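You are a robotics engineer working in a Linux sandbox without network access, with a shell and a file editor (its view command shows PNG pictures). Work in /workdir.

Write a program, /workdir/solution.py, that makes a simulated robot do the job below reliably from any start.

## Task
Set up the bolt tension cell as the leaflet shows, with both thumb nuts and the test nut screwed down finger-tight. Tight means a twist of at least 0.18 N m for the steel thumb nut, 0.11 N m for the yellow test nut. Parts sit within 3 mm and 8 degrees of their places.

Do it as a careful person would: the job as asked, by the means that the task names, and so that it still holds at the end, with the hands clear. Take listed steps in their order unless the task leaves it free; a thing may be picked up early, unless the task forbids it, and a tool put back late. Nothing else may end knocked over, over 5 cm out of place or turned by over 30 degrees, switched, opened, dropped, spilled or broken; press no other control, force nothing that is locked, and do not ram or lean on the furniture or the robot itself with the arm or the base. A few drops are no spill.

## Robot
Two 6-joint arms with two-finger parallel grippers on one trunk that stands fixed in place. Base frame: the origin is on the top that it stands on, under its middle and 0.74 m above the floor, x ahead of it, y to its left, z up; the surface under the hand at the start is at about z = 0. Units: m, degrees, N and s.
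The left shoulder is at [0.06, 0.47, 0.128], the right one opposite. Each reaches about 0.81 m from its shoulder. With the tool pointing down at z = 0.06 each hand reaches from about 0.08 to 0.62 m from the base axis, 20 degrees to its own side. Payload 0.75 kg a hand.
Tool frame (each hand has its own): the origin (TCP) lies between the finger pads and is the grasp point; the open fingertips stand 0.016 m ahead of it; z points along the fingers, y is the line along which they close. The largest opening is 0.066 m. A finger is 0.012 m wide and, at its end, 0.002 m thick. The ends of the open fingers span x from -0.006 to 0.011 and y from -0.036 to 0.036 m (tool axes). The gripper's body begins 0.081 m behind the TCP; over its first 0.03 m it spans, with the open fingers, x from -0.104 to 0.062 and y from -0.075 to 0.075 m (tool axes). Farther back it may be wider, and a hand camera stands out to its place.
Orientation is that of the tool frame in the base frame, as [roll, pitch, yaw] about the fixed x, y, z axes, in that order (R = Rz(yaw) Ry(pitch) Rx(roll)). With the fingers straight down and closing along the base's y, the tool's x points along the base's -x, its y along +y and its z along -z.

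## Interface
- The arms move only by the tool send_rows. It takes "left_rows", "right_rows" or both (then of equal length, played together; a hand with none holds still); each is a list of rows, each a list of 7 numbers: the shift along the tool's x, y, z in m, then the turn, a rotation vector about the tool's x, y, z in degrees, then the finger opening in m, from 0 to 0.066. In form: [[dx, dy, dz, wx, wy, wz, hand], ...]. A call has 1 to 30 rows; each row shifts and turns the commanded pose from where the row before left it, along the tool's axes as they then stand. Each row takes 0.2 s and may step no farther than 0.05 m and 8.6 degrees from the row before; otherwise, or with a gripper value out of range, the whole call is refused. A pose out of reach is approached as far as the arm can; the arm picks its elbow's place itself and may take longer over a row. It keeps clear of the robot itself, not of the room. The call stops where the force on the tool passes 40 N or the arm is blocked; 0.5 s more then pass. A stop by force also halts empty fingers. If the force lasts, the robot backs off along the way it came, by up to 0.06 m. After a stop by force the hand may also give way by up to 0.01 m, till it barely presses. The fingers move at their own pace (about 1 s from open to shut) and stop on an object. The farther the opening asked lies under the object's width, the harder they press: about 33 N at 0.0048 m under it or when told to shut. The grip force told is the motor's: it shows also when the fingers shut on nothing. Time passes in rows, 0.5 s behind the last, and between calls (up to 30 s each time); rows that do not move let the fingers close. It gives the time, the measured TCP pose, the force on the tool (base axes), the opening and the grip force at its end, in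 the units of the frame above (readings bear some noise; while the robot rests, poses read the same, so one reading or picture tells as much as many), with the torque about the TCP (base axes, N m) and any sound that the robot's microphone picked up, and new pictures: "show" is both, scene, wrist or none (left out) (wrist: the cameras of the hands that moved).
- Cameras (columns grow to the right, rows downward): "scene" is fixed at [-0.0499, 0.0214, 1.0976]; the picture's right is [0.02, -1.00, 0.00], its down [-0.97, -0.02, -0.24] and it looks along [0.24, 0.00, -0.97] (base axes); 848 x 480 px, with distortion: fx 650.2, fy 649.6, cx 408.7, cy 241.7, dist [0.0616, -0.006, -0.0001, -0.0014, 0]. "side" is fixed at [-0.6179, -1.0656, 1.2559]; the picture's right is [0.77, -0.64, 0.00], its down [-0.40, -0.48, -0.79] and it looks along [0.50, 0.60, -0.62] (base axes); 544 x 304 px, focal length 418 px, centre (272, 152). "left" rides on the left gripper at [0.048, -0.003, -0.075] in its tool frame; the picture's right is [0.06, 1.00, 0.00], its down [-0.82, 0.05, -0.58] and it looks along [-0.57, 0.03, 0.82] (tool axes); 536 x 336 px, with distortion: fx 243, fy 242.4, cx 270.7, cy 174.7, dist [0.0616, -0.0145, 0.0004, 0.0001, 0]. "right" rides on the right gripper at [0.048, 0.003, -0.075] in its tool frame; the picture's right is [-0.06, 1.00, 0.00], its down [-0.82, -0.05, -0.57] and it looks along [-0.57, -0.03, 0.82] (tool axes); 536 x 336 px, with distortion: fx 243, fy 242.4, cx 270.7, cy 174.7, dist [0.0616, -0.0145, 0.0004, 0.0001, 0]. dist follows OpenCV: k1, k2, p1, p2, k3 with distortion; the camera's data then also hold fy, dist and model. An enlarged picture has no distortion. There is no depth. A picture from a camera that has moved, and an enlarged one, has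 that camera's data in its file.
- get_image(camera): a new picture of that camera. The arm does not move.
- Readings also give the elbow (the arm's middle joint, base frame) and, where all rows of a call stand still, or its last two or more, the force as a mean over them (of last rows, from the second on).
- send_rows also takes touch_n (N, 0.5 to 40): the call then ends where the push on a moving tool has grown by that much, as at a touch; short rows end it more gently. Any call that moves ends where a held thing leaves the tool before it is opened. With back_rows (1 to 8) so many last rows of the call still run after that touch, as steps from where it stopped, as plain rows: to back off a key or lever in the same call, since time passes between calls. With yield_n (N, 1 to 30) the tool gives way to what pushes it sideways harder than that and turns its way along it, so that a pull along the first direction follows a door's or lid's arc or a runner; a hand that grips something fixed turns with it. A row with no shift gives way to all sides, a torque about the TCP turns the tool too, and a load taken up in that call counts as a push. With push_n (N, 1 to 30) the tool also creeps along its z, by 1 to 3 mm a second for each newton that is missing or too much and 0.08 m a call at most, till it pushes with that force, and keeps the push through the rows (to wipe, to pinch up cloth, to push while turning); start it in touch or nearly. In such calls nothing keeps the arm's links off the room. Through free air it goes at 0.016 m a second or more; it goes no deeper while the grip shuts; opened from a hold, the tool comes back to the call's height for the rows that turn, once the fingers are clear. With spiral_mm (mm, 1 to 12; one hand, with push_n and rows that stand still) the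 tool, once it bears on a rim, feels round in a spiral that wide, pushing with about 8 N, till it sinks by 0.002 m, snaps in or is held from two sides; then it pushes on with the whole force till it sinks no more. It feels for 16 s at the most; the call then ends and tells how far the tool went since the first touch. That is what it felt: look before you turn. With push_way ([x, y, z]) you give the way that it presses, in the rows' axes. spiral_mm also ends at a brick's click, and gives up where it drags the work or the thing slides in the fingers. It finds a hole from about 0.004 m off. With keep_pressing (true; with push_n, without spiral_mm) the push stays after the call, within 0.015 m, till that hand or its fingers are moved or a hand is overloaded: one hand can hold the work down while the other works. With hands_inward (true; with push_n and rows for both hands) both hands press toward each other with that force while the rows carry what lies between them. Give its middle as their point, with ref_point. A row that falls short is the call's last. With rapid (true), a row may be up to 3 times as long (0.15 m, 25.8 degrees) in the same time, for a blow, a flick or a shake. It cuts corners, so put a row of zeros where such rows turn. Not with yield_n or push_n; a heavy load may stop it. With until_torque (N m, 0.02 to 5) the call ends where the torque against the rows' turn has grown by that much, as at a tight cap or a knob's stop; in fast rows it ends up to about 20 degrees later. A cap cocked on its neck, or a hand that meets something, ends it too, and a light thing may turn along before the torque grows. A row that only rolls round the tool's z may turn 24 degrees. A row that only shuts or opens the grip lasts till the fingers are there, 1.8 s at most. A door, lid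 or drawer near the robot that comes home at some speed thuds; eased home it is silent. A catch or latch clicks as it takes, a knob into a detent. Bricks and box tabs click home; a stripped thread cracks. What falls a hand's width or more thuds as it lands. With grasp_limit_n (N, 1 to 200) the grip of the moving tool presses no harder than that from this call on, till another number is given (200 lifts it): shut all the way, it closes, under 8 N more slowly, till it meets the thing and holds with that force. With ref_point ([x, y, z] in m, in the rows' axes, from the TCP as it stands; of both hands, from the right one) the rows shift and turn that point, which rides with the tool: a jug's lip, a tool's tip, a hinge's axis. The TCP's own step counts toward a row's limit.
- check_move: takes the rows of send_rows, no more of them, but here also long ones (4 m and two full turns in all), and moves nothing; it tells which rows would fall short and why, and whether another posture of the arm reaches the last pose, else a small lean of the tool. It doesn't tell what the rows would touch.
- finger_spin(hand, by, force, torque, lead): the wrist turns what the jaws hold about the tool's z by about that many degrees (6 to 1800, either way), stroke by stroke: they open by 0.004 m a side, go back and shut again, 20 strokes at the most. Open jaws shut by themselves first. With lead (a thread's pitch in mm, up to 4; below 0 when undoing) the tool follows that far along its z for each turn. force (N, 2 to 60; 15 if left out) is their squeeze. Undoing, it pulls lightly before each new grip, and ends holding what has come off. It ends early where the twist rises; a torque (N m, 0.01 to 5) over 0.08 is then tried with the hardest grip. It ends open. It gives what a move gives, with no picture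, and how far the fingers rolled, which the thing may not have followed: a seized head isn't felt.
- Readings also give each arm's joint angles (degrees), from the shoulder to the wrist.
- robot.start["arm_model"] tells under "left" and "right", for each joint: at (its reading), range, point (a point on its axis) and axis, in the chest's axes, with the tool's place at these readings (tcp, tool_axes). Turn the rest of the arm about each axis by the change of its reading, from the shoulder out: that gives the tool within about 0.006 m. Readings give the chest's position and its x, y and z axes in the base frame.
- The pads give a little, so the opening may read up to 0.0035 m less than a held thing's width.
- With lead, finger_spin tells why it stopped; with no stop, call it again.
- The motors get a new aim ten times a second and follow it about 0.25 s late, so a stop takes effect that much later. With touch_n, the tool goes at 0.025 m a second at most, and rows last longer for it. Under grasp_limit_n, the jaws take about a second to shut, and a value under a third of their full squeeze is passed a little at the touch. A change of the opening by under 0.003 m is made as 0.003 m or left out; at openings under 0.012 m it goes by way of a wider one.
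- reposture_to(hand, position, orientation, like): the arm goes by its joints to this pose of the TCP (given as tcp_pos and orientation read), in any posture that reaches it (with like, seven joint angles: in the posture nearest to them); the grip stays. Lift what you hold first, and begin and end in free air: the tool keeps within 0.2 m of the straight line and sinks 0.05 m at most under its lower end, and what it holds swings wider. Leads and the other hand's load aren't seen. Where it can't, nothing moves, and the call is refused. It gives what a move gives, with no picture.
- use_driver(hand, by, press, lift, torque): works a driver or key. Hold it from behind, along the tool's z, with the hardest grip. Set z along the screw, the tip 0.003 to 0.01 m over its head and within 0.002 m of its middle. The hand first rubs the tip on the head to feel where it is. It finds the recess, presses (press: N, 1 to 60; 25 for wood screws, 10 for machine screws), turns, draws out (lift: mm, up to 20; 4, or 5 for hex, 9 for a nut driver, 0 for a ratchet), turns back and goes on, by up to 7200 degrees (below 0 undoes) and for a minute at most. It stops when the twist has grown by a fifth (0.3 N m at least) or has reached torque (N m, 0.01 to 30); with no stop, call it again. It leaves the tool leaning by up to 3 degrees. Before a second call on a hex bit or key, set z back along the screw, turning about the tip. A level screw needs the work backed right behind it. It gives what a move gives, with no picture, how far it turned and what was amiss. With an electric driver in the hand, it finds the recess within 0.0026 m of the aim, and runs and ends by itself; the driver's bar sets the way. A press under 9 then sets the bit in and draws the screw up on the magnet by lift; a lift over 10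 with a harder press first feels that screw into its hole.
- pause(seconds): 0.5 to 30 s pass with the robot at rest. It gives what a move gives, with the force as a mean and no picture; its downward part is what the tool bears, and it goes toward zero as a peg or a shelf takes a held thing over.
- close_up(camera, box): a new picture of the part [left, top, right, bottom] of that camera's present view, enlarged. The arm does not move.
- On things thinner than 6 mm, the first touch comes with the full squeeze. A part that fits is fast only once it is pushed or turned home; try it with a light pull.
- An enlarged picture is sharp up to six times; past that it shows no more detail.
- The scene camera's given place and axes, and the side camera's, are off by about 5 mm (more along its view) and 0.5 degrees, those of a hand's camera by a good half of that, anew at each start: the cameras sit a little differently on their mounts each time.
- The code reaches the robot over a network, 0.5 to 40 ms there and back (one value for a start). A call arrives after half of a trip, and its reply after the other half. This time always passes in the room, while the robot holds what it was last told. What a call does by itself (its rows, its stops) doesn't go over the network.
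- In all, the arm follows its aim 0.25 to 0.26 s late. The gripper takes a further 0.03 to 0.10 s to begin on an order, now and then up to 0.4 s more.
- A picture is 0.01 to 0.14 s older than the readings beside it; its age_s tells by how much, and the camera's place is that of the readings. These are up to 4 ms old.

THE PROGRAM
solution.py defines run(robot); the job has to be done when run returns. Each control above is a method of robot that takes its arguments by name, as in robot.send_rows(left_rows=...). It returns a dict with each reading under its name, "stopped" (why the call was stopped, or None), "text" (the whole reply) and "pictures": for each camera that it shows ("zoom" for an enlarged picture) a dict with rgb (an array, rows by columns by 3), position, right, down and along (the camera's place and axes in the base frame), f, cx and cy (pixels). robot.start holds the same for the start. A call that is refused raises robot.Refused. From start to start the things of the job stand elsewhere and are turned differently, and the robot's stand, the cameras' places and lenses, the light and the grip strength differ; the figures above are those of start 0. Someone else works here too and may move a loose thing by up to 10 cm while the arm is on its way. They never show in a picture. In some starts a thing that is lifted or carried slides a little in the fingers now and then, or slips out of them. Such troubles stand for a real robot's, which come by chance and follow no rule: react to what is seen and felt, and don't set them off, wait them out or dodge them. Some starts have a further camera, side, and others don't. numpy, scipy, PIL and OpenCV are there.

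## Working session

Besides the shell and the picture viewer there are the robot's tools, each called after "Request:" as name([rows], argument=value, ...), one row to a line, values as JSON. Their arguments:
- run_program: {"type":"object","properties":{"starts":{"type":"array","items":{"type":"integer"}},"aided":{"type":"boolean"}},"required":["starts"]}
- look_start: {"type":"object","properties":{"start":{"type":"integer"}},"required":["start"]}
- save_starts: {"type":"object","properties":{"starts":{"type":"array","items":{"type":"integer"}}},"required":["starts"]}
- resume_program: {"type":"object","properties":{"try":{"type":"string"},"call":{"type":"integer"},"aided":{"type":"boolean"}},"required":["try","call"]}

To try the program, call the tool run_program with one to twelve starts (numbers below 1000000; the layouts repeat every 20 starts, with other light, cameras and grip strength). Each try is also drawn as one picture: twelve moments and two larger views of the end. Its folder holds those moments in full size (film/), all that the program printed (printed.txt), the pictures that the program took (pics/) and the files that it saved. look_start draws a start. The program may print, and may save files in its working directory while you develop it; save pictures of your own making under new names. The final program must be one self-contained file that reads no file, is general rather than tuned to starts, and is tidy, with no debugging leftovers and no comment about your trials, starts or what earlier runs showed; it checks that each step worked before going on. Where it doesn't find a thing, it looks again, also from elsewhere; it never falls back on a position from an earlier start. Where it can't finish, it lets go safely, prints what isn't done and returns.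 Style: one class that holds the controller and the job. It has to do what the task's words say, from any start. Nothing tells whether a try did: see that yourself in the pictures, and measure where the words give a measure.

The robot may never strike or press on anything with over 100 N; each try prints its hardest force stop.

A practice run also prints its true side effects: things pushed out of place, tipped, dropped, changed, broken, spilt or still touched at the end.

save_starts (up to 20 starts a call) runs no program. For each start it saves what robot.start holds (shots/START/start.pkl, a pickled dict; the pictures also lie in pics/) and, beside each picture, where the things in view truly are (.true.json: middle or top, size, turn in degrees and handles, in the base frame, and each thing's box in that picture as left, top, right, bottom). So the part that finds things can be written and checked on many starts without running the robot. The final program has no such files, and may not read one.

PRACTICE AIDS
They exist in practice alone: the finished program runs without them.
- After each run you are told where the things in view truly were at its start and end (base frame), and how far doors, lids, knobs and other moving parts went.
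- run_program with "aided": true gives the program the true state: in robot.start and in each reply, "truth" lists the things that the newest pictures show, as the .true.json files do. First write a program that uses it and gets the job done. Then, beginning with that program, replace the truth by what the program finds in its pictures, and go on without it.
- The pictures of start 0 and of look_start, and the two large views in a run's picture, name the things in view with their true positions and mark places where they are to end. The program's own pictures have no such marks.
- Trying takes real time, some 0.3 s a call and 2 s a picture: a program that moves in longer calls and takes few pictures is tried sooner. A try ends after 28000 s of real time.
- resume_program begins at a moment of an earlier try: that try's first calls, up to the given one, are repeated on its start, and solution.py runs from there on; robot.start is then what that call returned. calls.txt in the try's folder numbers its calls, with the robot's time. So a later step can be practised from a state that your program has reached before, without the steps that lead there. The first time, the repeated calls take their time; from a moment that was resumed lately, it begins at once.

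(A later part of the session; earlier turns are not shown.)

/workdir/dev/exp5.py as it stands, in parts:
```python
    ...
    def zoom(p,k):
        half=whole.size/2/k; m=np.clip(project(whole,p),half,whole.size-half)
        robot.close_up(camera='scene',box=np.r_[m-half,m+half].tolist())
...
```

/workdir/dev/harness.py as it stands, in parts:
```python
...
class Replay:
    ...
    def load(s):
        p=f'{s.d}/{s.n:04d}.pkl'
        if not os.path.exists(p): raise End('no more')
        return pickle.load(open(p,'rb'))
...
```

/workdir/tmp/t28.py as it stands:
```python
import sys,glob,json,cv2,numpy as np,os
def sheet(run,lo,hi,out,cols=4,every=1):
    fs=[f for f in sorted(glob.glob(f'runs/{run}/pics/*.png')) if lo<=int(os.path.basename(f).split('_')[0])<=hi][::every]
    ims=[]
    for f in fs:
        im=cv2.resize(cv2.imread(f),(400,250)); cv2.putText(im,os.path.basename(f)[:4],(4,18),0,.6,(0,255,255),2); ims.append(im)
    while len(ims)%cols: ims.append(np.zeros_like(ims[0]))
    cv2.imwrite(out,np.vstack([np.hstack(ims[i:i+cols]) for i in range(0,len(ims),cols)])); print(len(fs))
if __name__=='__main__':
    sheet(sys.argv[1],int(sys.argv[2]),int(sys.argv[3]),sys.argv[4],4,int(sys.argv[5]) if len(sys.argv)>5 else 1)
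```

```bash
cd /workdir && ./py tmp/t28.py 035_start518 139 190 tmp/b.png 1; sed -n 1,312p src/job.py | grep -v "self.say"
```

```text
20
from core import *
from shapes import *
from robot_model import *
from finder import *

# ------------------------------------------------------------------ the job

HOVER = 5.5
GRIP_POINT = np.array([0, 0, 11.0])
ROLL_BACK, ROLL_ON = -160, 140
SEEN, CLEARLY_SEEN = 0.4, 0.58
LAST_RESORT = 25
SEATING_TORQUE, SPARE_TORQUE = 0.08, 0.1


class Trouble(Exception):
    """A step did not go as planned."""


class TensionCellJob:
    """Drives both arms, keeps track of the parts and builds the cell."""

    def __init__(self, robot):
        self.robot = robot
        self.arms = {side: Record(side=side, opening=WIDEST, lag=np.zeros((2, 6)), mount=None, held=None, grip=None,
                                  errors=np.zeros(len(ERROR_SIZES)), doubt=np.diag(ERROR_SIZES ** 2),
                                  seen_at=None, parked=False, way_out=Z) for side in SHOULDERS}
        self.note(robot.start)
        for side, arm in self.arms.items():
            arm.command = arm.reading
            arm.given_mount = inverse(arm.reading) @ make_view(robot.start['pictures'][side]).T
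        self.board = self.base = self.leaflet = self.overview = None
        self.stand = body_of(STAND, np.eye(4))
        self.furniture = [body_of(TABLE, np.eye(4)), self.stand]
        self.steps = leaflet_steps()
        self.parts, self.not_there, self.crowded = [], [], {}
        self.setbacks, self.chance = 0, np.random.default_rng(0)

    def say(self, *words):
        pass

    # -------------------------------------------------------------- moving

    def note(self, reply):
        for side, arm in self.arms.items():
            R = Rotation.from_euler('xyz', reply[side + '_orientation'], degrees=True).as_matrix()
            arm.reading = frame(R, 1000 * np.array(reply[side + '_tcp_pos']))
            arm.q, arm.posture = joints_for(side, arm.reading), list(reply[side + '_joint angles'])
            arm.width = 1000 * reply[side + '_grip_width']
            arm.twist = -np.dot(reply[side + '_moment'], R[:, 2])
        return reply

    def true_pose(self, arm, reading=None):
        """Where the tool really is, by what the hand camera has taught about this arm."""
        reading = arm.reading if reading is None else reading
        return nudge(error_terms(arm.side, joints_for(arm.side, reading)) @ arm.errors, reading[:3, 3]) @ reading

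    def reading_for(self, arm, pose):
        reading = pose
        for _ in range(4):
            reading = nudge(difference(pose, self.true_pose(arm, reading)), reading[:3, 3]) @ reading
        return reading

    def reachable(self, arm, pose):
        return self.true_pose(arm, within_reach(arm.side, self.reading_for(arm, pose)))

    def rows_to(self, arm, *commands):
        """Rows through these commanded poses, rounded as the robot rounds them."""
        rows = []
        for goal in commands:
            start, step = arm.command, difference(goal, arm.command)
            n = int(max(np.linalg.norm(step[:3]) / 45, np.linalg.norm(step[3:]) / (8 * DEG))) + 1
            for k in range(n):
                row = inverse(arm.command) @ blend(start, goal, (k + 1) / n)
                rows.append(self.row(arm, row[:3, 3], turn_vector(row[:3, :3]) / DEG))
        return rows

    def rows_rolling(self, arm, degrees, pace):
        n = int(abs(degrees) / pace) + 1
        return [self.row(arm, np.zeros(3), Z * degrees / n) for _ in range(n)]

    def row(self, arm, move, twist):
        move, twist = np.round(move, 1), np.round(twist, 2)
        arm.command = arm.command @ frame(turn(twist * DEG), move)
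        return [*(move / 1000).tolist(), *twist.tolist(), arm.opening / 1000]

    def play(self, arm, rows, **options):
        """Returns whether the torque that was asked for ended the rows; raises at any other stop."""
        for first in range(0, len(rows), 30):
            reply = self.note(self.robot.send_rows(**{arm.side + '_rows': rows[first:first + 30]}, **options))
            if reply['stopped'] or 'commanded pose is now' in reply['text']:
                if 'left the tool' in reply['text']:
                    self.lose(arm)
                self.anchor(arm)
                if 'torque grew' in reply['text']:
                    return True
                raise Trouble(f"the {arm.side} arm stopped: {reply['stopped']}")
        return False

    def send(self, arm, commands):
        self.play(arm, self.rows_to(arm, *commands))

    def anchor(self, arm):
        """Sets the command outright to one that holds the arm where it is."""
        arm.command = self.lead(arm, arm.q, 0)
        angles = Rotation.from_matrix(arm.command[:3, :3]).as_euler('xyz', degrees=True)
        self.note(self.robot.reposture_to(hand=arm.side, position=(arm.command[:3, 3] / 1000).tolist(),
                                          orientation=angles.tolist(), like=arm.posture))

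    def lead(self, arm, q, way):
        """The command that brings the joints to q when they turn this way (-1, 1, or 0 to hold)."""
        lag = joint_lag(arm.side, q, arm.held.kind.mass if arm.held else 0) + arm.lag
        return chain(arm.side, q + lag.mean(0) + way * (lag[1] - lag[0]) / 2)[0]

    def learn_lag(self, arm, q, way):
        short = np.clip(q - arm.q, -0.6 * DEG, 0.6 * DEG) * (np.abs(way) > 0.9)
        arm.lag = 0.95 * arm.lag + short * np.where([way < 0, way > 0], 0.35, 0.2)

    def follow(self, arm, goals, speed):
        """Goes through true poses in straight lines at about `speed` mm a row."""
        start, q, commands = arm.reading, arm.q, []
        for goal in goals:
            end = self.reading_for(arm, goal)
            q0, q1 = q, joints_for(arm.side, end)
            if joint_room(q1) < min(joint_room(q0), 0) - 4:
                raise Trouble(f"a pose is out of the {arm.side} arm's reach")
            n = int(max(np.linalg.norm(difference(end, start)[:3]), 4 * np.abs(q1 - q0).max() / DEG) / speed) + 1
            shares = np.arange(1, n + 1) / n
            for share in shares if n < 3 else np.r_[0.3 / n, shares[:-1], 1 - 0.4 / n, 1 - 0.1 / n, 1]:
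                last, q = q, joints_for(arm.side, between(arm.side, start, end, share))
                way = np.where(np.abs(q1 - q0) > 0.12 * DEG, np.sign(q - last), 0)
                commands.append(self.lead(arm, q, way))
            start = end
        self.send(arm, commands + commands[-1:])
        return q, way

    def creep(self, arm, goal, spot, within, tries, yaw_lever, height_share=0.25):
        """Brings a spot of the tool's frame to its goal. Any joint that turns scatters a little,
        so each correction uses only those that are worth it. Returns the weighted miss in mm."""
        weights = np.array([1, 1, height_share, 20, 20, yaw_lever])
        for attempt in range(tries + 1):
            now = self.true_pose(arm) @ frame(p=spot)
            miss = difference(goal @ frame(p=spot), now) * weights
            if np.linalg.norm(miss) < within or attempt == tries:
                break
            _, points, axes = chain(arm.side, arm.q)
            J = np.array([np.r_[np.cross(a, now[:3, 3] - p), a] * weights for p, a in zip(points, axes)]).T
            scatter = (J ** 2).sum(0) * JOINT_SCATTER ** 2
            steps = [np.linalg.lstsq(J * used, miss, rcond=1e-6)[0] * used for used in JOINT_CHOICES]
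            step = min(steps, key=lambda s: ((J @ s - miss) ** 2).sum() + scatter @ (s != 0))
            q, way = arm.q + step, np.sign(step)
            n = 2 + int(np.linalg.norm(miss / weights) / 2)
            self.send(arm, [self.lead(arm, q - step * k / n, way) for k in range(n - 1, -1, -1)])
            self.learn_lag(arm, q, way)
        return np.linalg.norm(miss)

    def swung(self, arm, pose, height):
        """The pose that a turn of the shoulder alone makes of this one, so much higher."""
        _, points, axes = chain(arm.side, joints_for(arm.side, pose))
        angle = height / np.cross(axes[1], pose[:3, 3] - points[1])[2]
        return nudge(np.r_[0, 0, 0, axes[1] * angle], points[1]) @ pose

    def dip(self, arm, depth):
        """Lowers the tool by the shoulder alone, which keeps its aim best."""
        step = np.eye(6)[1] * (joints_for(arm.side, self.swung(arm, arm.reading, -depth)) - arm.q)
        n = 2 + int(depth / 1.2)
        self.send(arm, [self.lead(arm, arm.q + step * k / n, np.sign(step)) for k in range(n + 1)])

    def set_fingers(self, arm, opening):
        arm.opening = float(np.clip(opening, 0, WIDEST))
        self.send(arm, [arm.command] * 2)

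    def relax(self, arm):
        self.send(arm, [self.lead(arm, arm.q, 0)] * 2)

    def obstacles(self, *skip):
        return [b for b in self.furniture + self.parts if all(b is not s for s in skip)]

    def clearance(self, points, *skip):
        return min(gap(b, points).min() for b in self.obstacles(*skip))

    def travel(self, arm, goal, speed=22):
        """Rises as far as the things on the way demand, crosses over and sinks to the goal."""
        for other in self.arms.values():
            if other is not arm and not other.parked:
                self.park(other)
        arm.parked = False
        self.cross(arm, goal, speed)
        self.anchor(arm)

    def rise(self, arm, height):
        self.follow(arm, [self.reachable(arm, frame(p=height * arm.way_out) @ self.true_pose(arm))], 6)

    def cross(self, arm, goal, speed):
        """Passes in front of the robot's stand and over all else, and keeps above the tallest loose part
        all the way, since any of them may have been moved."""
        start = self.true_pose(arm)
        arm.lag, arm.way_out = arm.lag / 2, Z
        points = hand_points(max(arm.width, arm.opening))
        if arm.held:
            points = np.vstack([points, apply(arm.grip, arm.held.kind.hull)])
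        q0, q1 = joints_for(arm.side, [start, goal])
        n = 3 + int(max(np.linalg.norm((goal - start)[:2, 3]) / 12, np.abs(q1 - q0).max() / DEG / 8))
        poses = np.array([between(arm.side, start, goal, share) for share in np.linspace(0, 1, n)])
        obstacles = self.obstacles(arm.held, self.stand)
        if np.linalg.norm((goal - start)[:2, 3]) > 40:
            tops = [apply(p.T, p.kind.hull)[:, 2].max() for p in self.parts if not p.fitted and p is not arm.held]
            obstacles.append(body_of(TABLE, shift(z=min(max(tops, default=0), 80) - 8)))
        bends, forward = arch(np.r_[0, detours(poses, points, [self.stand], X, 40)[1:-1], 0])
        poses[:, 0, 3] += forward
        crests, lifts = arch(detours(poses, points, obstacles, Z, 12))
        corners = [self.reachable(arm, raised(poses[k], lifts[k]))
                   for k in sorted(bends | crests) if lifts[k] + forward[k] > 0]
        self.follow(arm, corners + [goal], speed)
        if np.linalg.norm((self.true_pose(arm) - goal)[:3, 3]) > 15:
            raise Trouble(f'something holds the {arm.side} arm up')

    def park(self, arm):
        side = np.sign(SHOULDERS[arm.side][1])
        self.cross(arm, shift(250, side * 680, 230) @ spin(Z, side * 45) @ DOWN, 28)
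        arm.parked = True

    # -------------------------------------------------------------- looking with a hand

    def hand_view(self, arm, focus=None, across=70):
        """A picture of the hand camera, whole or enlarged around a point, placed by the arm's model."""
        whole = make_view(self.robot.start['pictures'][arm.side])
        box = [0, 0, *whole.size.tolist()]
        if focus is not None:
            whole.T = self.true_pose(arm) @ arm.mount
            box = crop_box(whole, focus, across)
        view = make_view(self.robot.close_up(camera=arm.side, box=box)['pictures']['zoom'])
        if arm.mount is not None:
            view.T = arm.mount
            shadow = np.zeros(view.rgb.shape[:2], np.uint8)
            for outline in both_fingers(FINGER_SHADOW, max(arm.width - 1.5, 0)):
                cv2.fillPoly(shadow, [np.clip(project(view, outline), -3e4, 3e4).astype(np.int32)], 1)
            reach = int(2 + view.f / 150)
            view.shadow = cv2.dilate(shadow, np.ones((2 * reach + 1,) * 2))
            view.between = arm.width / 2 - 0.5
            view.hand = inverse(arm.mount)
            view.T = self.true_pose(arm) @ arm.mount
        return view

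    def find_mount(self, arm):
        """Measures the camera's place on the hand from the fingers' outlines at three openings."""
        shots = []
        for opening in (WIDEST, 40, 18):
            self.set_fingers(arm, opening)
            view = self.hand_view(arm)
            view.T = arm.given_mount
            edges = [e for f in both_fingers(FINGER, arm.width) for e in zip(f, f[1:])]
            view.only = body_of(shape({'lines': edges}), np.eye(4))
            shots.append(view)
        camera = body_of(None, arm.given_mount, spread(3, 3, 3, 0.3, 0.3, 0.3))
        fit(shots, [v.only for v in shots], camera, (10, 8, 5, 3, 2, 1.2, 0.8))
        arm.mount = camera.T
        self.set_fingers(arm, WIDEST)

    def look(self, arm, subject=None, focus=None, across=70):
        """Takes pictures, and from them the pose of what the hand holds, of the hand and of the subject."""
        views = [self.hand_view(arm)] + ([] if focus is None else [self.hand_view(arm, focus, across)])
        if arm.held:
            self.fit_held(arm, views)
        if not self.fit_hand(arm, views, subject, 0):
            self.fit_hand(arm, views, subject, np.diag(BOARD_PUSHED ** 2))
        for view in views:
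            view.T = self.true_pose(arm) @ arm.mount
        if arm.held:
            arm.held.T = self.held_pose(arm)
        return views

    def fit_hand(self, arm, views, subject, more_doubt):
        """Updates the arm's errors, as a Kalman filter does; returns False if the views tell against the fit."""
        moved = 90 if arm.seen_at is None else np.linalg.norm(arm.q - arm.seen_at) / DEG
        keep = np.r_[np.ones(len(ERROR_SIZES) - 6), [0.95 * np.exp(-moved / 25)] * 6]
        arm.errors = arm.errors * keep
        arm.doubt = arm.doubt * np.outer(keep, keep) + np.diag((1 - keep ** 2) * ERROR_SIZES ** 2)
        arm.seen_at = arm.q
        terms, before = error_terms(arm.side, arm.q), arm.doubt + more_doubt
        doubt = terms @ before @ terms.T
        guess = self.true_pose(arm)
        carried = [body_of(arm.held.shape, guess @ arm.grip)] if arm.held else []
        trials = []
        for start in self.hand_starts(arm, views[0], guess, doubt, carried):
            hand = body_of(None, start, np.linalg.cholesky(doubt), guess)
            bodies = [body_of(b.shape, b.T, b.free, b.prior) for b in self.landmarks(arm)]
            for view in views:
                view.T = start @ arm.mount
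            fit(views[:1], bodies, hand, (6, 4, 2.5), carried, 5)
            trials.append((agreement(views[:1], bodies, carried)[0], len(trials), hand, bodies))
        _, _, hand, bodies = max(trials)
        for view in views:
            view.T = hand.T @ arm.mount
        carried = [body_of(arm.held.shape, hand.T @ arm.grip)] if arm.held else []
        fit(views, bodies, hand, (3, 1.8, 1.1, 0.8), carried)
        score, count = agreement(views, bodies, carried)
        if score < 0.48:
            return count < 1000
        gain = before @ terms.T @ np.linalg.inv(doubt)
        arm.errors = arm.errors + gain @ difference(hand.T, guess)
        arm.doubt = before - 0.95 * gain @ (doubt - hand.covariance) @ gain.T
        for known, fitted in zip(self.landmarks(arm), bodies):
            if known is subject:
                known.T = fitted.T
        return True

    def landmarks(self, arm):
        return [self.board, self.base] + [p for p in self.parts if p is not arm.held]
```

View /workdir/tmp/b.png

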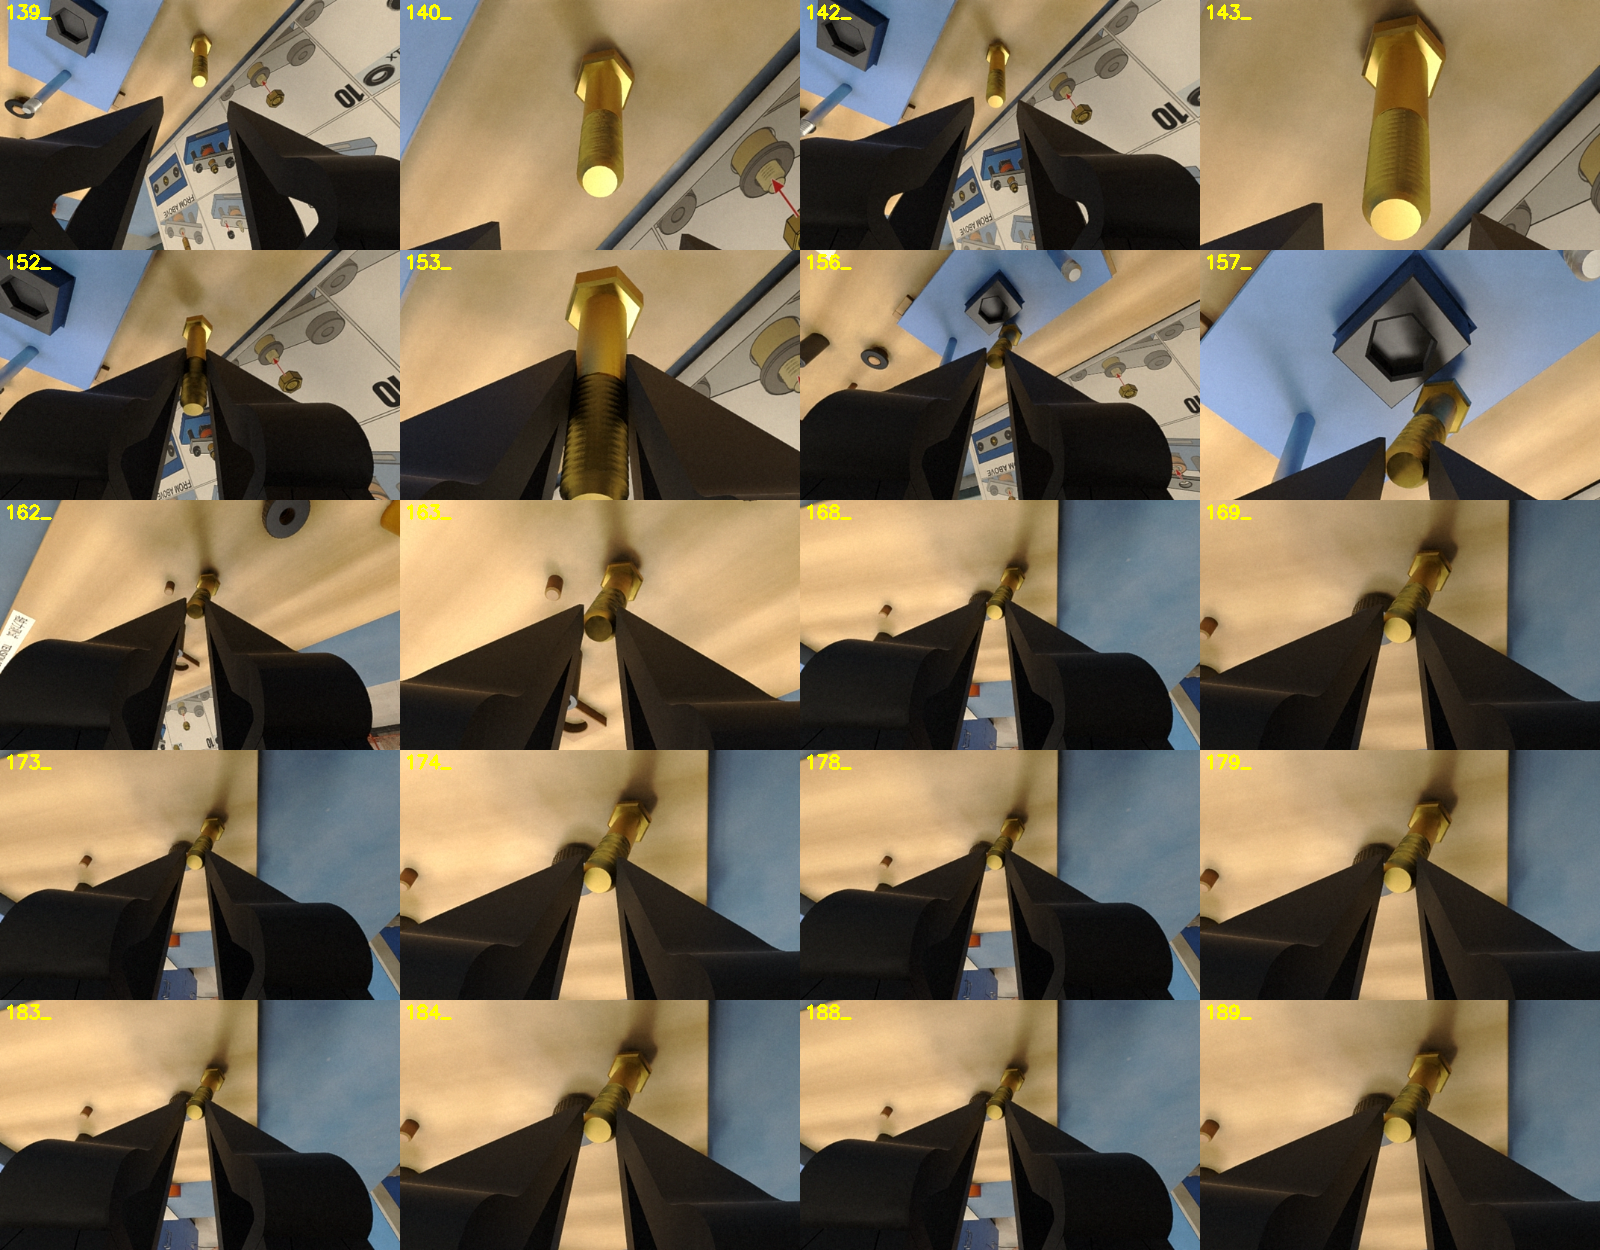

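```bash
cd /workdir && sed -n 856,1010p src/job.py; cat dev/harness.py
```

```text
        return peak

    def start_nut(self, arm, step, turned):
        """Sets the held nut on its thread and gives it the first turn."""
        roll = joints_for(arm.side, self.seat(step) @ turned @ inverse(arm.grip))[5] / DEG
        if self.line_up(arm, step, turned @ spin(Z, roll - ROLL_BACK - 5)) > 1.6:
            raise Trouble(f'the {step.kind.name} could not be lined up with its thread')
        if tilt(DOWN @ arm.grip) > 6 or np.hypot(*arm.grip[:2, 3]) > 2:
            raise Trouble(f'the {step.kind.name} sits askew in the fingers')
        self.dip(arm, self.held_pose(arm)[2, 3] - step.entry + 4)
        nut, grip = arm.held, arm.grip
        nut.T, arm.held = self.held_pose(arm), None
        self.twist(arm, ROLL_ON - arm.q[5] / DEG, 12, 3)
        arm.held, arm.grip = nut, grip

    def nut_grips(self, nut):
        """The poses in which the fingers take the nut by its sides."""
        level = frame(turn_onto(nut.T[:3, 2], Z) @ nut.T[:3, :3], nut.T[:3, 3])
        return np.array([level @ g.T for g in self.grasps(nut, (0,), (0,)) if g.width == nut.kind.grips[0][1]])

    def rolled_back(self, arm, nut):
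        """The grip on the nut for which the wrist is rolled well back."""
        poses = self.nut_grips(nut)
        return poses[np.argmin((joints_for(arm.side, poses)[:, 5] / DEG - ROLL_BACK + 5) % 360)]

    def tighten(self, nut, step):
        """Turns a nut that is on its thread down stroke by stroke, then wrings it till the twist has passed
        the asked one by SPARE_TORQUE: at once or, where the fingers slip before that, summed over new grips."""
        arm, width = self.nearest_arm(nut), nut.kind.grips[0][1]
        arm.opening = width + 13
        self.travel(arm, self.reachable(arm, raised(self.rolled_back(arm, nut), 22)))
        nut.free = spread(0.7, 0.7, 1.0, 0.7, 0.7, 4)
        self.inspect(arm, nut, 60)
        self.follow(arm, [raised(self.rolled_back(arm, nut), 1)], 4)
        spare = 0
        for _ in range(18):
            self.inspect(arm, nut, 60)
            left = nut.T[2, 3] - step.seat
            self.say(' nut', difference(nut.T, self.seat(step))[:3])
            nearest = max(self.nut_grips(nut), key=lambda pose: pose[:3, 0] @ self.true_pose(arm)[:3, 0])
            self.creep(arm, nearest, GRIP_POINT, 0.9, 3, 10, 0.6)
            self.grip(arm, width)
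            start = arm.q[5]
            stroke = (ROLL_ON - start / DEG, 12) if left > step.lead + 0.4 else (170, 6)
            if spare > 0 or self.twist(arm, *stroke, 3 if nut.T[2, 3] > step.entry - 2.5 else 1):
                spare += max(self.wring(arm, step.tight + SPARE_TORQUE) - step.tight, 0)
            turned = (arm.q[5] - start) / DEG
            nut.T = nut.prior = shift(z=-min(step.lead * turned / 360, max(left, 0))) @ nut.T @ spin(Z, -turned)
            self.set_fingers(arm, width + 13)
            if spare > SPARE_TORQUE - 0.005:
                self.rise(arm, 30)
                self.inspect(arm, nut, 60)
                self.say(' tight', difference(nut.T, self.seat(step))[:3])
                if nut.T[2, 3] > step.seat + 2:
                    raise Trouble(f'the {nut.kind.name} binds above its seat')
                return
            back = joints_for(arm.side, self.reading_for(arm, self.rolled_back(arm, nut)))[5] - arm.q[5]
            self.play(arm, self.rows_rolling(arm, back / DEG, 23))
        raise Trouble(f'the {nut.kind.name} does not come tight')

    # -------------------------------------------------------------- the steps

    def bring(self, part, step):
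        """Fits the part, or moves it to where it can be fitted from."""
        self.crowded.clear()
        fitting = self.plan_fitting(part, step)
        plans = [fitting] if fitting else []
        if not fitting or fitting.cost > LAST_RESORT:
            plans += self.plan_moves(part, step)
        if not plans:
            self.give_up(part, 'cannot be taken where it seems to be')
        plan = min(plans, key=lambda p: p.cost)
        arm, part.T, direct = plan.arm, plan.start, plan is fitting
        self.say('plan', part.kind.name, 'direct' if direct else 'move', arm.side, round(plan.cost, 2), joints_for(arm.side, part.T @ plan.grasp.T) / DEG, joints_for(arm.side, plan.goal @ plan.grasp.T) / DEG, plan.goal[:3, 3])
        self.pick(arm, part, plan.grasp)
        if direct:
            (self.start_nut if step.lead else self.insert)(arm, step, inverse(self.seat(step)) @ plan.goal)
            rest = levelled(part.kind, self.held_pose(arm))
            rest[2, 3] = step.seat
            self.release(arm, rest, self.way_in(step))
        else:
            self.put_down(arm, plan.goal @ plan.grasp.T)

    def let_go(self, arm):
        """Frees a hand: what it holds goes on the board, and the open fingers come up."""
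        self.anchor(arm)
        if arm.held and arm.width < 3:
            self.lose(arm)
        if arm.held:
            self.set_aside(arm)
        else:
            self.set_fingers(arm, max(arm.opening, arm.width + 12))
            self.rise(arm, 35)

    def recover(self, step):
        for arm in self.arms.values():
            if not arm.parked:
                self.let_go(arm)
                over_cell = np.linalg.norm((self.true_pose(arm) - self.seat(step))[:2, 3]) < 60
                if over_cell and any(k is step.kind for k in self.missing()):
                    self.search_cell(arm, step)
        self.survey()

    def carry_out(self, step):
        trouble, self.setbacks = None, 0
        for _ in range(16):
            try:
                if trouble:
                    self.recover(step)
                trouble = None
                if not self.loose(step.kind):
                    self.sweep(step)
                part = max(self.loose(step.kind), key=lambda p: (self.has_arrived(p, step),
                                                                 step.x * (inverse(self.base.T) @ p.T)[0, 3]))
                if not self.has_arrived(part, step):
                    sticks = part.kind is BUSH and self.has_arrived(part, step, 9)
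                    (self.push_home if sticks else self.bring)(part, step)
                    continue
                if step.lead:
                    self.tighten(part, step)
                part.prior, part.free = part.T, spread(0.5, 0.5, 0.3, 0.5, 0.5, 1)
                part.fitted = step.done = True
                return
            except (Trouble, self.robot.Refused) as error:
                trouble, self.setbacks = error, self.setbacks + 1
                print(f'{step.kind.name}: {error}')
        raise Trouble(f'the {step.kind.name} could not be fitted')

    def get_ready(self):
        for arm in self.arms.values():
            self.anchor(arm)
        self.survey()
        for arm in self.arms.values():
            self.calibrate(arm)

    def finish(self):
        for arm in self.arms.values():
            try:
                if arm.held or arm.opening == 0:
                    self.let_go(arm)
                if not arm.parked:
                    self.park(arm)
            except (Trouble, self.robot.Refused) as error:
                print(error)
        to_do = [step.kind.name for step in self.steps if not step.done]
        print('Not done: ' + ', '.join(to_do) if to_do else 'The cell is built and its three nuts are tight.')

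    def run(self):
        try:
            self.get_ready()
            for step in self.steps:
                self.carry_out(step)
        except (Trouble, self.robot.Refused) as error:
            print(f'Giving up: {error}')
        self.finish()
import sys,pickle,os,time,traceback,glob
from dv import *
import job
from job import *
K=np.array([1,1,1,57.3,57.3,57.3])
def slim(r,keep):
    if keep or 'pictures' not in r: return r
    return {**r,'pictures':{}}
class Logger:
    """robot proxy that stores each reply (pictures only if keep)"""
    def __init__(s,robot,keep=False):
        s.r=robot; s.start=robot.start; s.Refused=robot.Refused; s.n=0; os.makedirs('log',exist_ok=True); s.keep=keep
        pickle.dump(('start',{},robot.start),open('log/0000.pkl','wb')); s.last=robot.start
    def __getattr__(s,name):
        def call(**k):
            r=getattr(s.r,name)(**k); s.n+=1
            if 'time' in r: s.last=r
            pickle.dump((name,k,slim(r,s.keep)),open(f'log/{s.n:04d}.pkl','wb'))
            return r
        return call
class End(BaseException): pass
class Replay:
    class Refused(Exception): pass
    def __init__(s,run,stop=10**9,n=0):
        s.d=f'/workdir/runs/{run}/log'; s.n=0; s.start=s.load()[2]; s.stop=stop; s.last=s.start; s.n=n
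    def load(s):
        p=f'{s.d}/{s.n:04d}.pkl'
        if not os.path.exists(p): raise End('no more')
        return pickle.load(open(p,'rb'))
    def __getattr__(s,name):
        def call(**k):
            s.n+=1
            if s.n>s.stop: raise End('stop')
            nm,kk,r=s.load()
            if nm!=name: raise End(f'diverged at {s.n}: {name} vs {nm}')
            if 'time' in r: s.last=r
            return r
        return call
def jpg(v):
    d={k:x for k,x in vars(v).items() if k not in('cache','shadow','rgb')}
    d['jpg']=cv2.imencode('.jpg',v.rgb,[cv2.IMWRITE_JPEG_QUALITY,96])[1]; d['shadow']=None if v.shadow is None else cv2.imencode('.png',v.shadow)[1]
    return d
def unjpg(d):
    d=dict(d)
    if 'jpg' in d:
        d['rgb']=cv2.imdecode(d.pop('jpg'),1); d['shadow']=None if d['shadow'] is None else cv2.imdecode(d['shadow'],0)
    return Record(**d,cache={})
class Dev(TensionCellJob):
    dump=True
    def say(s,*w): print(f'[{s.robot.n}]',*w,flush=True,file=sys.stdout if isinstance(s.robot,Replay) else open('say.txt','a'))
    def store(s,vs,arm=None,subject=None):
        if not s.dump or isinstance(s.robot,Replay): return
        rec=dict(parts=[(p.kind.name,p.T,bool(arm) and p is arm.held) for p in s.parts],base=s.base.T,board=s.board.T,views=[jpg(v) for v in vs])
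        if arm: rec.update(side=arm.side,tool=s.true_pose(arm),mount=arm.mount,reading=arm.reading,held=arm.held and arm.held.kind.name,grip=arm.grip)
        pickle.dump(rec,open(f'log/look_{s.robot.n:04d}.pkl','wb'))
    def look(s,arm,subject=None,focus=None,across=70):
        vs=super().look(arm,subject,focus,across); s.store(vs,arm); return vs
    def fit_held(s,arm,views):
        try: super().fit_held(arm,views)
        except Trouble: s.store(views,arm); raise
    def scene_view(s,focus):
        v=super().scene_view(focus); s.store([v]); return v
    def find_board(s):
        super().find_board(); s.store([s.overview])
    def carry_out(s,step):
        if not step.done: s.checkpoint(step.kind.name); super().carry_out(step)
    def recover(s,step):
        s.say('!! recover',traceback.format_exc()[-200:] if False else '',s.robot.last.get('stopped')); s.checkpoint('recover'); super().recover(step)
    def checkpoint(s,tag):
        if s.overview is not None: s.overview.cache={}
        st={k:v for k,v in vars(s).items() if k not in("robot","tighten")}
        if not isinstance(s.robot,Replay): pickle.dump(st,open(f'log/state_{s.robot.n:04d}.pkl','wb'))
        s.say('== checkpoint',tag,'t',s.robot.last.get('time'),'cpu %.0f'%time.process_time())
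    def restore(s,path):
        vars(s).update(pickle.load(open(path,'rb')))
        for p in s.parts+s.not_there: p.kind=KINDS[p.kind.name]; p.shape=p.kind.shape
        done=[t.done for t in s.steps]; s.steps=leaflet_steps()
        for t,d in zip(s.steps,done): t.done=d
        s.base.shape=BASE; s.board.shape=BOARD
        for a in s.arms.values(): a.way_out=Z
    def seed(s,truth):
        for b in true_bodies(truth):
            if b.name=='board': s.board=b
            elif b.name=='base': s.base=b
            else: b.kind=KINDS[b.name]; b.match=1; s.remember(b)
        s.leaflet=body_of(LEAFLET,s.board.T@LEAFLET_ON_BOARD); s.furniture+=[s.board,s.base,s.leaflet]
def looks(run):
    for f in sorted(glob.glob(f'/workdir/runs/{run}/log/look_*.pkl')): yield int(f[-8:-4]),f
def load_look(f):
    r=pickle.load(open(f,'rb')); vs=[unjpg(v) for v in r['views']]
    bs=[]
    for n,T,h in [('board',r['board'],False),('base',r['base'],False)]+r['parts']:
        if T is None: continue
        b=body_of(SHAPES[n],T); b.name=n; b.held=h; bs.append(b)
    return r,vs,bs
```

```bash
cd /workdir && cat runs/035_start518/pics/157_zoom.json; echo; grep -n "def make_view" -A22 src/core.py; grep -n "def best_fit" -A28 src/finder.py src/core.py; grep -n "def spread" -A12 src/core.py; grep -n "def nudge" -A6 src/core.py; grep -n "BOLT\b" src/shapes.py; grep -n "depth" src/shapes.py; cat src/head.txt; cat dev/dv.py | head -60; cat dev/drop.py; cat dev/full.py
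```

```text
{"position": [0.2601, 0.0038, 0.1883], "right": [0.6001, 0.7932, -0.1034], "down": [0.5967, -0.3578, 0.7183], "along": [0.5327, -0.4928, -0.6881], "f": 585.4, "cx": 297.3, "cy": 350.4, "age_s": 0.015}
180:def make_view(picture):
181-    """A picture without distortion, with its camera's given pose in mm."""
182-    axes = np.array([picture['right'], picture['down'], picture['along']], float).T
183-    u, _, vt = np.linalg.svd(axes)
184-    rgb = np.ascontiguousarray(picture['rgb'])
185-    centre = np.array([picture['cx'], picture['cy']], float) - 0.5
186-    if picture.get('dist') is not None:
187-        K = np.array([[picture['f'], 0, centre[0]], [0, picture.get('fy', picture['f']), centre[1]], [0, 0, 1]])
188-        square = K.copy()
189-        square[1, 1] = picture['f']
190-        rgb = cv2.undistort(rgb, K, np.asarray(picture['dist'], float), None, square)
191-    return view_of(rgb, float(picture['f']), centre, frame(u @ vt, 1000 * np.asarray(picture['position'], float)))
192-
193-
194-def view_of(rgb, f, centre, T):
195-    return Record(rgb=rgb, f=f, centre=centre, size=np.array(rgb.shape[1::-1]), T=T, shadow=None, only=None, cache={})
196-
197-
198-def project(view, points):
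199-    local = apply(inverse(view.T), points)
200-    return local[..., :2] / np.maximum(local[..., 2:], 1e-3) * view.f + view.centre
201-
202-
src/core.py:374:def best_fit(views, form, guesses, free, others=()):
src/core.py-375-    """The body fitted from whichever guess the first view bears out best, with its `match` and
src/core.py-376-    a `score` that also counts how much of it is seen."""
src/core.py-377-    def fitted(body, pictures, windows):
src/core.py-378-        fit(pictures, [body], None, windows, others)
src/core.py-379-        body.match, count = likeness(pictures, body, others)
src/core.py-380-        body.score = (body.match - 0.25) * count ** 0.5
src/core.py-381-        return body
src/core.py-382-
src/core.py-383-    trials = [fitted(body_of(form, T, free), views[:1], (4, 2.5)) for T in guesses]
src/core.py-384-    return fitted(max(trials, key=lambda t: t.score), views, (3, 1.8, 1.1, 0.8))
66:def spread(x=0.0, y=0.0, z=0.0, rx=0.0, ry=0.0, rz=0.0, axes=None):
67-    """Columns of the twists by which a pose may be off (mm and degrees)."""
68-    sizes = np.array([x, y, z, rx * DEG, ry * DEG, rz * DEG])
69-    L = np.diag(sizes)[:, sizes > 0]
70-    return L if axes is None else np.kron(np.eye(2), axes[:3, :3]) @ L
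71-
72-
73-# ------------------------------------------------------------------ shapes
74-
75-def join(*pieces):
76-    return {k: [e for p in pieces for e in p.get(k, [])] for k in ('lines', 'circles', 'walls', 'solids')}
77-
78-
51:def nudge(twist, pivot):
52-    """The motion that shifts by twist[:3] and turns by twist[3:] about the pivot."""
53-    R = turn(twist[3:])
54-    return frame(R, pivot + twist[:3] - R @ pivot)
55-
56-
57-def difference(A, B):
90:BOLT = part_kind('bolt', shape(prism(six_sided(18), -33.8, -26.2, 0.7), pin(5.85, -26.2, 33.8, 4.3, 2.4),
122:            step_for(BOLT, 48.0, 40.0, guide=HOLDER),
123:            step_for(RING, BOLT_TOP, 48.0, guide=BOLT),
127:            step_for(BUSH, BOLT_TOP, 70.0, guide=BOLT),
128:            step_for(WASHER, BOLT_TOP, 94.0, guide=BOLT),
129:            step_for(TEST_NUT, BOLT_TOP, 98.0, guide=BOLT, lead=1.75, tight=0.11)]
61:def part_kind(name, form, mass, grips, depth, step=15, flips=True, warm=False, sides=((0, 90),)):
62:    """`grips` are (turn, width) across it, `depth` is how far the fingertips go below its top, `step`
72:                  mass=mass, grips=grips, depth=depth, step=step, flips=flips, warm=warm, faces=faces)
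"""Builds the bolt tension cell as its leaflet shows and screws its three nuts down finger-tight.

Things are found by fitting models of their edges to pictures. The same fits, in the hand cameras,
teach where each soft arm really is. Every step is looked at afterwards; when one has gone wrong,
the hands are freed, the table is surveyed anew and the step is taken again. Lengths are in mm.
"""
from core import *
from shapes import *
from robot_model import *
import basic as B, pickle
KINDS={k.name:k for k in (HOLDER,BOLT,RING,SLEEVE,PLATE,THUMB_NUT,BUSH,WASHER,TEST_NUT)}
SHAPES={**{k:v.shape for k,v in KINDS.items()},'board':BOARD,'base':BASE}
from basic import mont
np.set_printoptions(precision=2,suppress=True,linewidth=200)
NAMES={'bolt head holder':'holder','yellow test bolt':'bolt','load cell ring':'ring','cell spacer sleeve':'sleeve','bearing plate':'plate','brass bolt bush':'bush','hardened washer':'washer','steel thumb nut':'thumb nut','yellow test nut':'test nut','tension cell base':'base','tension cell work board':'board'}
def true_bodies(tr):
    out=[]
    for t in tr:
        if t['name'] not in NAMES: continue
        n=NAMES[t['name']]; p=np.array(t['centre'])*1000
        if n in('base','board'): p[2]=0
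        elif not t['tilt'] and p[2]>14: p[2]={'bolt':45.75,'sleeve':30.5,'thumb nut':19.5,'test nut':17.4}.get(n,p[2])
        b=body_of(SHAPES[n],frame(turn(Z*t['yaw']*DEG),p)); b.name=n; out.append(b)
    return out
def draw(view,bodies,others=(),k=1,crop=None,col=(0,255,0),spacing=3):
    im=view.rgb; o=np.zeros(2)
    if crop is not None:
        c,r=crop; o=np.rint(np.array(c)-r).astype(int)
        im=cv2.warpAffine(im,np.float32([[1,0,-o[0]],[0,1,-o[1]]]),(int(2*r),int(2*r)))
    im=cv2.resize(im,None,fx=k,fy=k,interpolation=cv2.INTER_CUBIC)
    for b in bodies:
        e=visible_edges(view,b,[*bodies,*others],spacing)
        for p,s in zip(e.pixels,support(e)):
            q=np.rint((p-o+0.5)*k-0.5).astype(int)
            if 0<=q[0]<im.shape[1] and 0<=q[1]<im.shape[0]: im[q[1],q[0]]=col if s>0.3 else (255,0,0)
    return im
"""stress test: lets parts fall at random moments of the carry; nuts are started but not tightened"""
from harness import *
class Drop(Dev):
    rate=0.65; per_kind=1
    def __init__(s,robot):
        super().__init__(robot); s.rng=np.random.default_rng(int(os.getcwd().split('start')[-1])); s.fell={}; s.armed=False
    def travel(s,arm,goal,speed=22):
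        for other in s.arms.values():
            if other is not arm and not other.parked: s.park(other)
        s.armed=arm.held is not None and s.fell.get(arm.held.kind.name,0)<s.per_kind and s.rng.random()<s.rate
        super().travel(arm,goal,speed)
    def send(s,arm,commands):
        if not s.armed: return super().send(arm,commands)
        s.armed=False; k=1+int(s.rng.random()*len(commands))
        super().send(arm,commands[:k]); name=arm.held.kind.name; s.fell[name]=s.fell.get(name,0)+1
        s.say('## DROP',name,s.held_pose(arm)[:3,3],k,len(commands))
        s.set_fingers(arm,arm.width+6); s.lose(arm); s.set_fingers(arm,0); s.anchor(arm)
        raise Trouble('dropped on purpose')
    def tighten(s,nut,step): pass
def main(robot):
    j=Drop(robot)
    try: j.run()
    except Exception:
        j.say(traceback.format_exc()); raise
    finally: j.say('END t',robot.last.get('time'),'cpu %.0f'%time.process_time())
from harness import *
def main(robot):
    j=Dev(robot)
    try: j.run()
    except Exception:
        j.say(traceback.format_exc()); raise
    finally: j.say('END t',robot.last.get('time'),'cpu %.0f'%time.process_time())
```

```bash
cd /workdir && sed -n 1,60p runs/035_start518/calls.txt | tr '\n' ';'; sed -n 84,118p src/shapes.py; cat > tmp/t40.py <<'E'
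from harness import *
import json
D='/workdir/runs/035_start518/pics/'
def pic(n):
    d=json.load(open(D+n+'.json')); d['rgb']=cv2.imread(D+n+'.png')[...,::-1]; return d
for f in sorted(glob.glob(D+'*zoom.json'))[20:36]:
    d=json.load(open(f)); print(f[-13:-5],d['position'],d['f'])
r=pickle.load(open('/workdir/runs/032_start418/log/state_0106.pkl','rb'))
print(r['arms']['left'].mount, r['arms']['left'].given_mount)
E
./py tmp/t40.py
```

```text
1 0.7 s reposture_to;2 1.4 s reposture_to;3 6.6 s send_rows;4 12.3 s send_rows;5 12.3 s get_image;6 13.6 s close_up;7 15.2 s close_up;8 16.8 s close_up;9 18.4 s close_up;10 20.3 s close_up;11 22.9 s close_up;12 25.0 s close_up;13 27.6 s close_up;14 30.2 s close_up;15 32.2 s close_up;16 33.5 s close_up;17 34.9 s close_up;18 36.2 s close_up;19 37.7 s close_up;20 39.1 s close_up;21 40.1 s close_up;22 41.3 s close_up;23 42.8 s close_up;24 44.0 s close_up;25 45.3 s close_up;26 46.6 s close_up;27 47.9 s close_up;28 49.5 s close_up;29 49.9 s close_up;30 57.1 s send_rows;31 58.0 s send_rows;32 58.8 s reposture_to;33 59.7 s send_rows;34 59.7 s close_up;35 61.0 s send_rows;36 61.0 s close_up;37 62.3 s send_rows;38 62.4 s close_up;39 63.9 s send_rows;40 63.9 s close_up;41 68.7 s send_rows;42 69.5 s reposture_to;43 69.5 s close_up;44 75.6 s send_rows;45 76.3 s reposture_to;46 76.3 s close_up;47 82.3 s send_rows;48 83.0 s reposture_to;49 83.1 s close_up;50 87.4 s send_rows;51 88.2 s reposture_to;52 88.2 s close_up;53 92.2 s send_rows;54 92.9 s reposture_to;55 92.9 s close_up;56 99.8 s send_rows;57 106.4 s send_rows;58 107.1 s reposture_to;59 108.0 s send_rows;60 108.0 s close_up;    return [(yaw, width) for yaw in range(first, 360, step)]


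HOLDER = part_kind('holder', shape(prism(oblong(36, 28), -12, 12, 0.55, hexagon(21)), loop(hexagon(21), 12),
                                   loop(hexagon(18.8), 10.7), solid(-12, 4, rectangle(30, 26))),
                   0.17, all_round(28, 180) + all_round(36, 180, 90), 8.5, 180, False, sides=((0, 90), (90, 90)))
BOLT = part_kind('bolt', shape(prism(six_sided(18), -33.8, -26.2, 0.7), pin(5.85, -26.2, 33.8, 4.3, 2.4),
                               circles((5.85, -26.2))),
                 0.07, all_round(12), 36, 60, False, True, ((0, 93),))
RING = part_kind('ring', shape(tube(22, 6.6, -11, 11, 0.7, 0.95),
                               circles((13, 11.1), (19.95, 11.1), (22.05, 7.8), (22.05, -7.8))),
                 0.23, all_round(43.4), 14, warm=True)
SLEEVE = part_kind('sleeve', shape(tube(8.98, 4.55, -18.5, 18.5, 0.6, 0.85)), 0.05, all_round(18), 16)
PLATE = part_kind('plate', shape(prism(oblong(140, 40), -5, 5, 0.45, (12.3, 0, 0), (5.3, STUD, 0), (5.3, -STUD, 0)),
                                 circles((12.3, 5), (11.5, 4)),
                                 *[circles((5.3, 5), (4.45, 4), at=(x, 0)) for x in (-STUD, STUD)]),
                  0.4, all_round(40, 180), 8, 180, sides=())
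THUMB_NUT = part_kind('thumb nut', shape(tube(13.05, 4.22, -3.5, 7.55, 0.6, 0.38),
                                         tube(7.5, 4.22, -7.55, -3.5, 0.4, 0.38)),
                      0.04, all_round(26), 10, flips=False)
BUSH = part_kind('bush', shape(tube(11.12, 6.6, -12, 12, 0.6, 1.0)), 0.05, all_round(22), 8, warm=True)
WASHER = part_kind('washer', shape(tube(13.95, 6.6, -2, 2, 0.4, 0.45)), 0.01, all_round(27.4), 6.5, sides=())
TEST_NUT = part_kind('test nut', shape(prism(six_sided(18), -5.4, 5.4, 0.55, (6.95, 0, 0)),
                                       solid(-4.5, 4.5, hexagon(17), (5.33, 0, 0)),
                                       circles((6.95, 5.4), (6.95, -5.4), (5.33, 4.5), (5.33, -4.5))),
                     0.02, all_round(18, 60, 30) + all_round(20.8, 60), 8, 60, warm=True)


def step_for(kind, entry, seat, x=0.0, guide=None, lead=0.0, tight=0.0):
    """`entry` and `seat` are the heights of the part's underside where it first meets the cell and where it
    ends, `x` its place along the studs' line, `guide` the kind of part that it goes in or on, if not the
    base. A nut has its thread's `lead` in mm and is `tight` at that many N m."""
    return Record(kind=kind, entry=entry + kind.height / 2, seat=seat + kind.height / 2, x=x, guide=guide,
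                  lead=lead, tight=tight, done=False)

033_zoom [0.2015, 0.1448, 1.4231] 3623.0
035_zoom [0.2015, 0.1448, 1.4231] 3613.3
036_zoom [0.2015, 0.1448, 1.4231] 3617.2
037_zoom [0.2015, 0.1448, 1.4231] 3626.4
043_zoom [0.2525, 0.0804, 0.2443] 245.4
045_zoom [0.2525, 0.0805, 0.2443] 245.4
048_zoom [0.2525, 0.0805, 0.2444] 245.4
050_zoom [0.2525, 0.0805, 0.2444] 245.4
054_zoom [0.2568, 0.1123, 0.2424] 245.4
058_zoom [0.2656, 0.1522, 0.2287] 245.4
062_zoom [0.3021, 0.2944, 0.1837] 245.4
066_zoom [0.2077, 0.2707, 0.2099] 245.4
070_zoom [0.2463, 0.1116, 0.2058] 245.4
077_zoom [0.2519, -0.1337, 0.2456] 245.4
079_zoom [0.2519, -0.1337, 0.2457] 245.4
081_zoom [0.2519, -0.1337, 0.2458] 245.4
[[  0.06  -0.81  -0.58  48.17]
 [  1.     0.05   0.04  -2.71]
 [ -0.    -0.58   0.82 -74.07]
 [  0.     0.     0.     1.  ]] [[  0.06  -0.82  -0.57  47.61]
 [  1.     0.05   0.03  -3.66]
 [  0.    -0.57   0.82 -74.4 ]
 [  0.     0.     0.     1.  ]]
```

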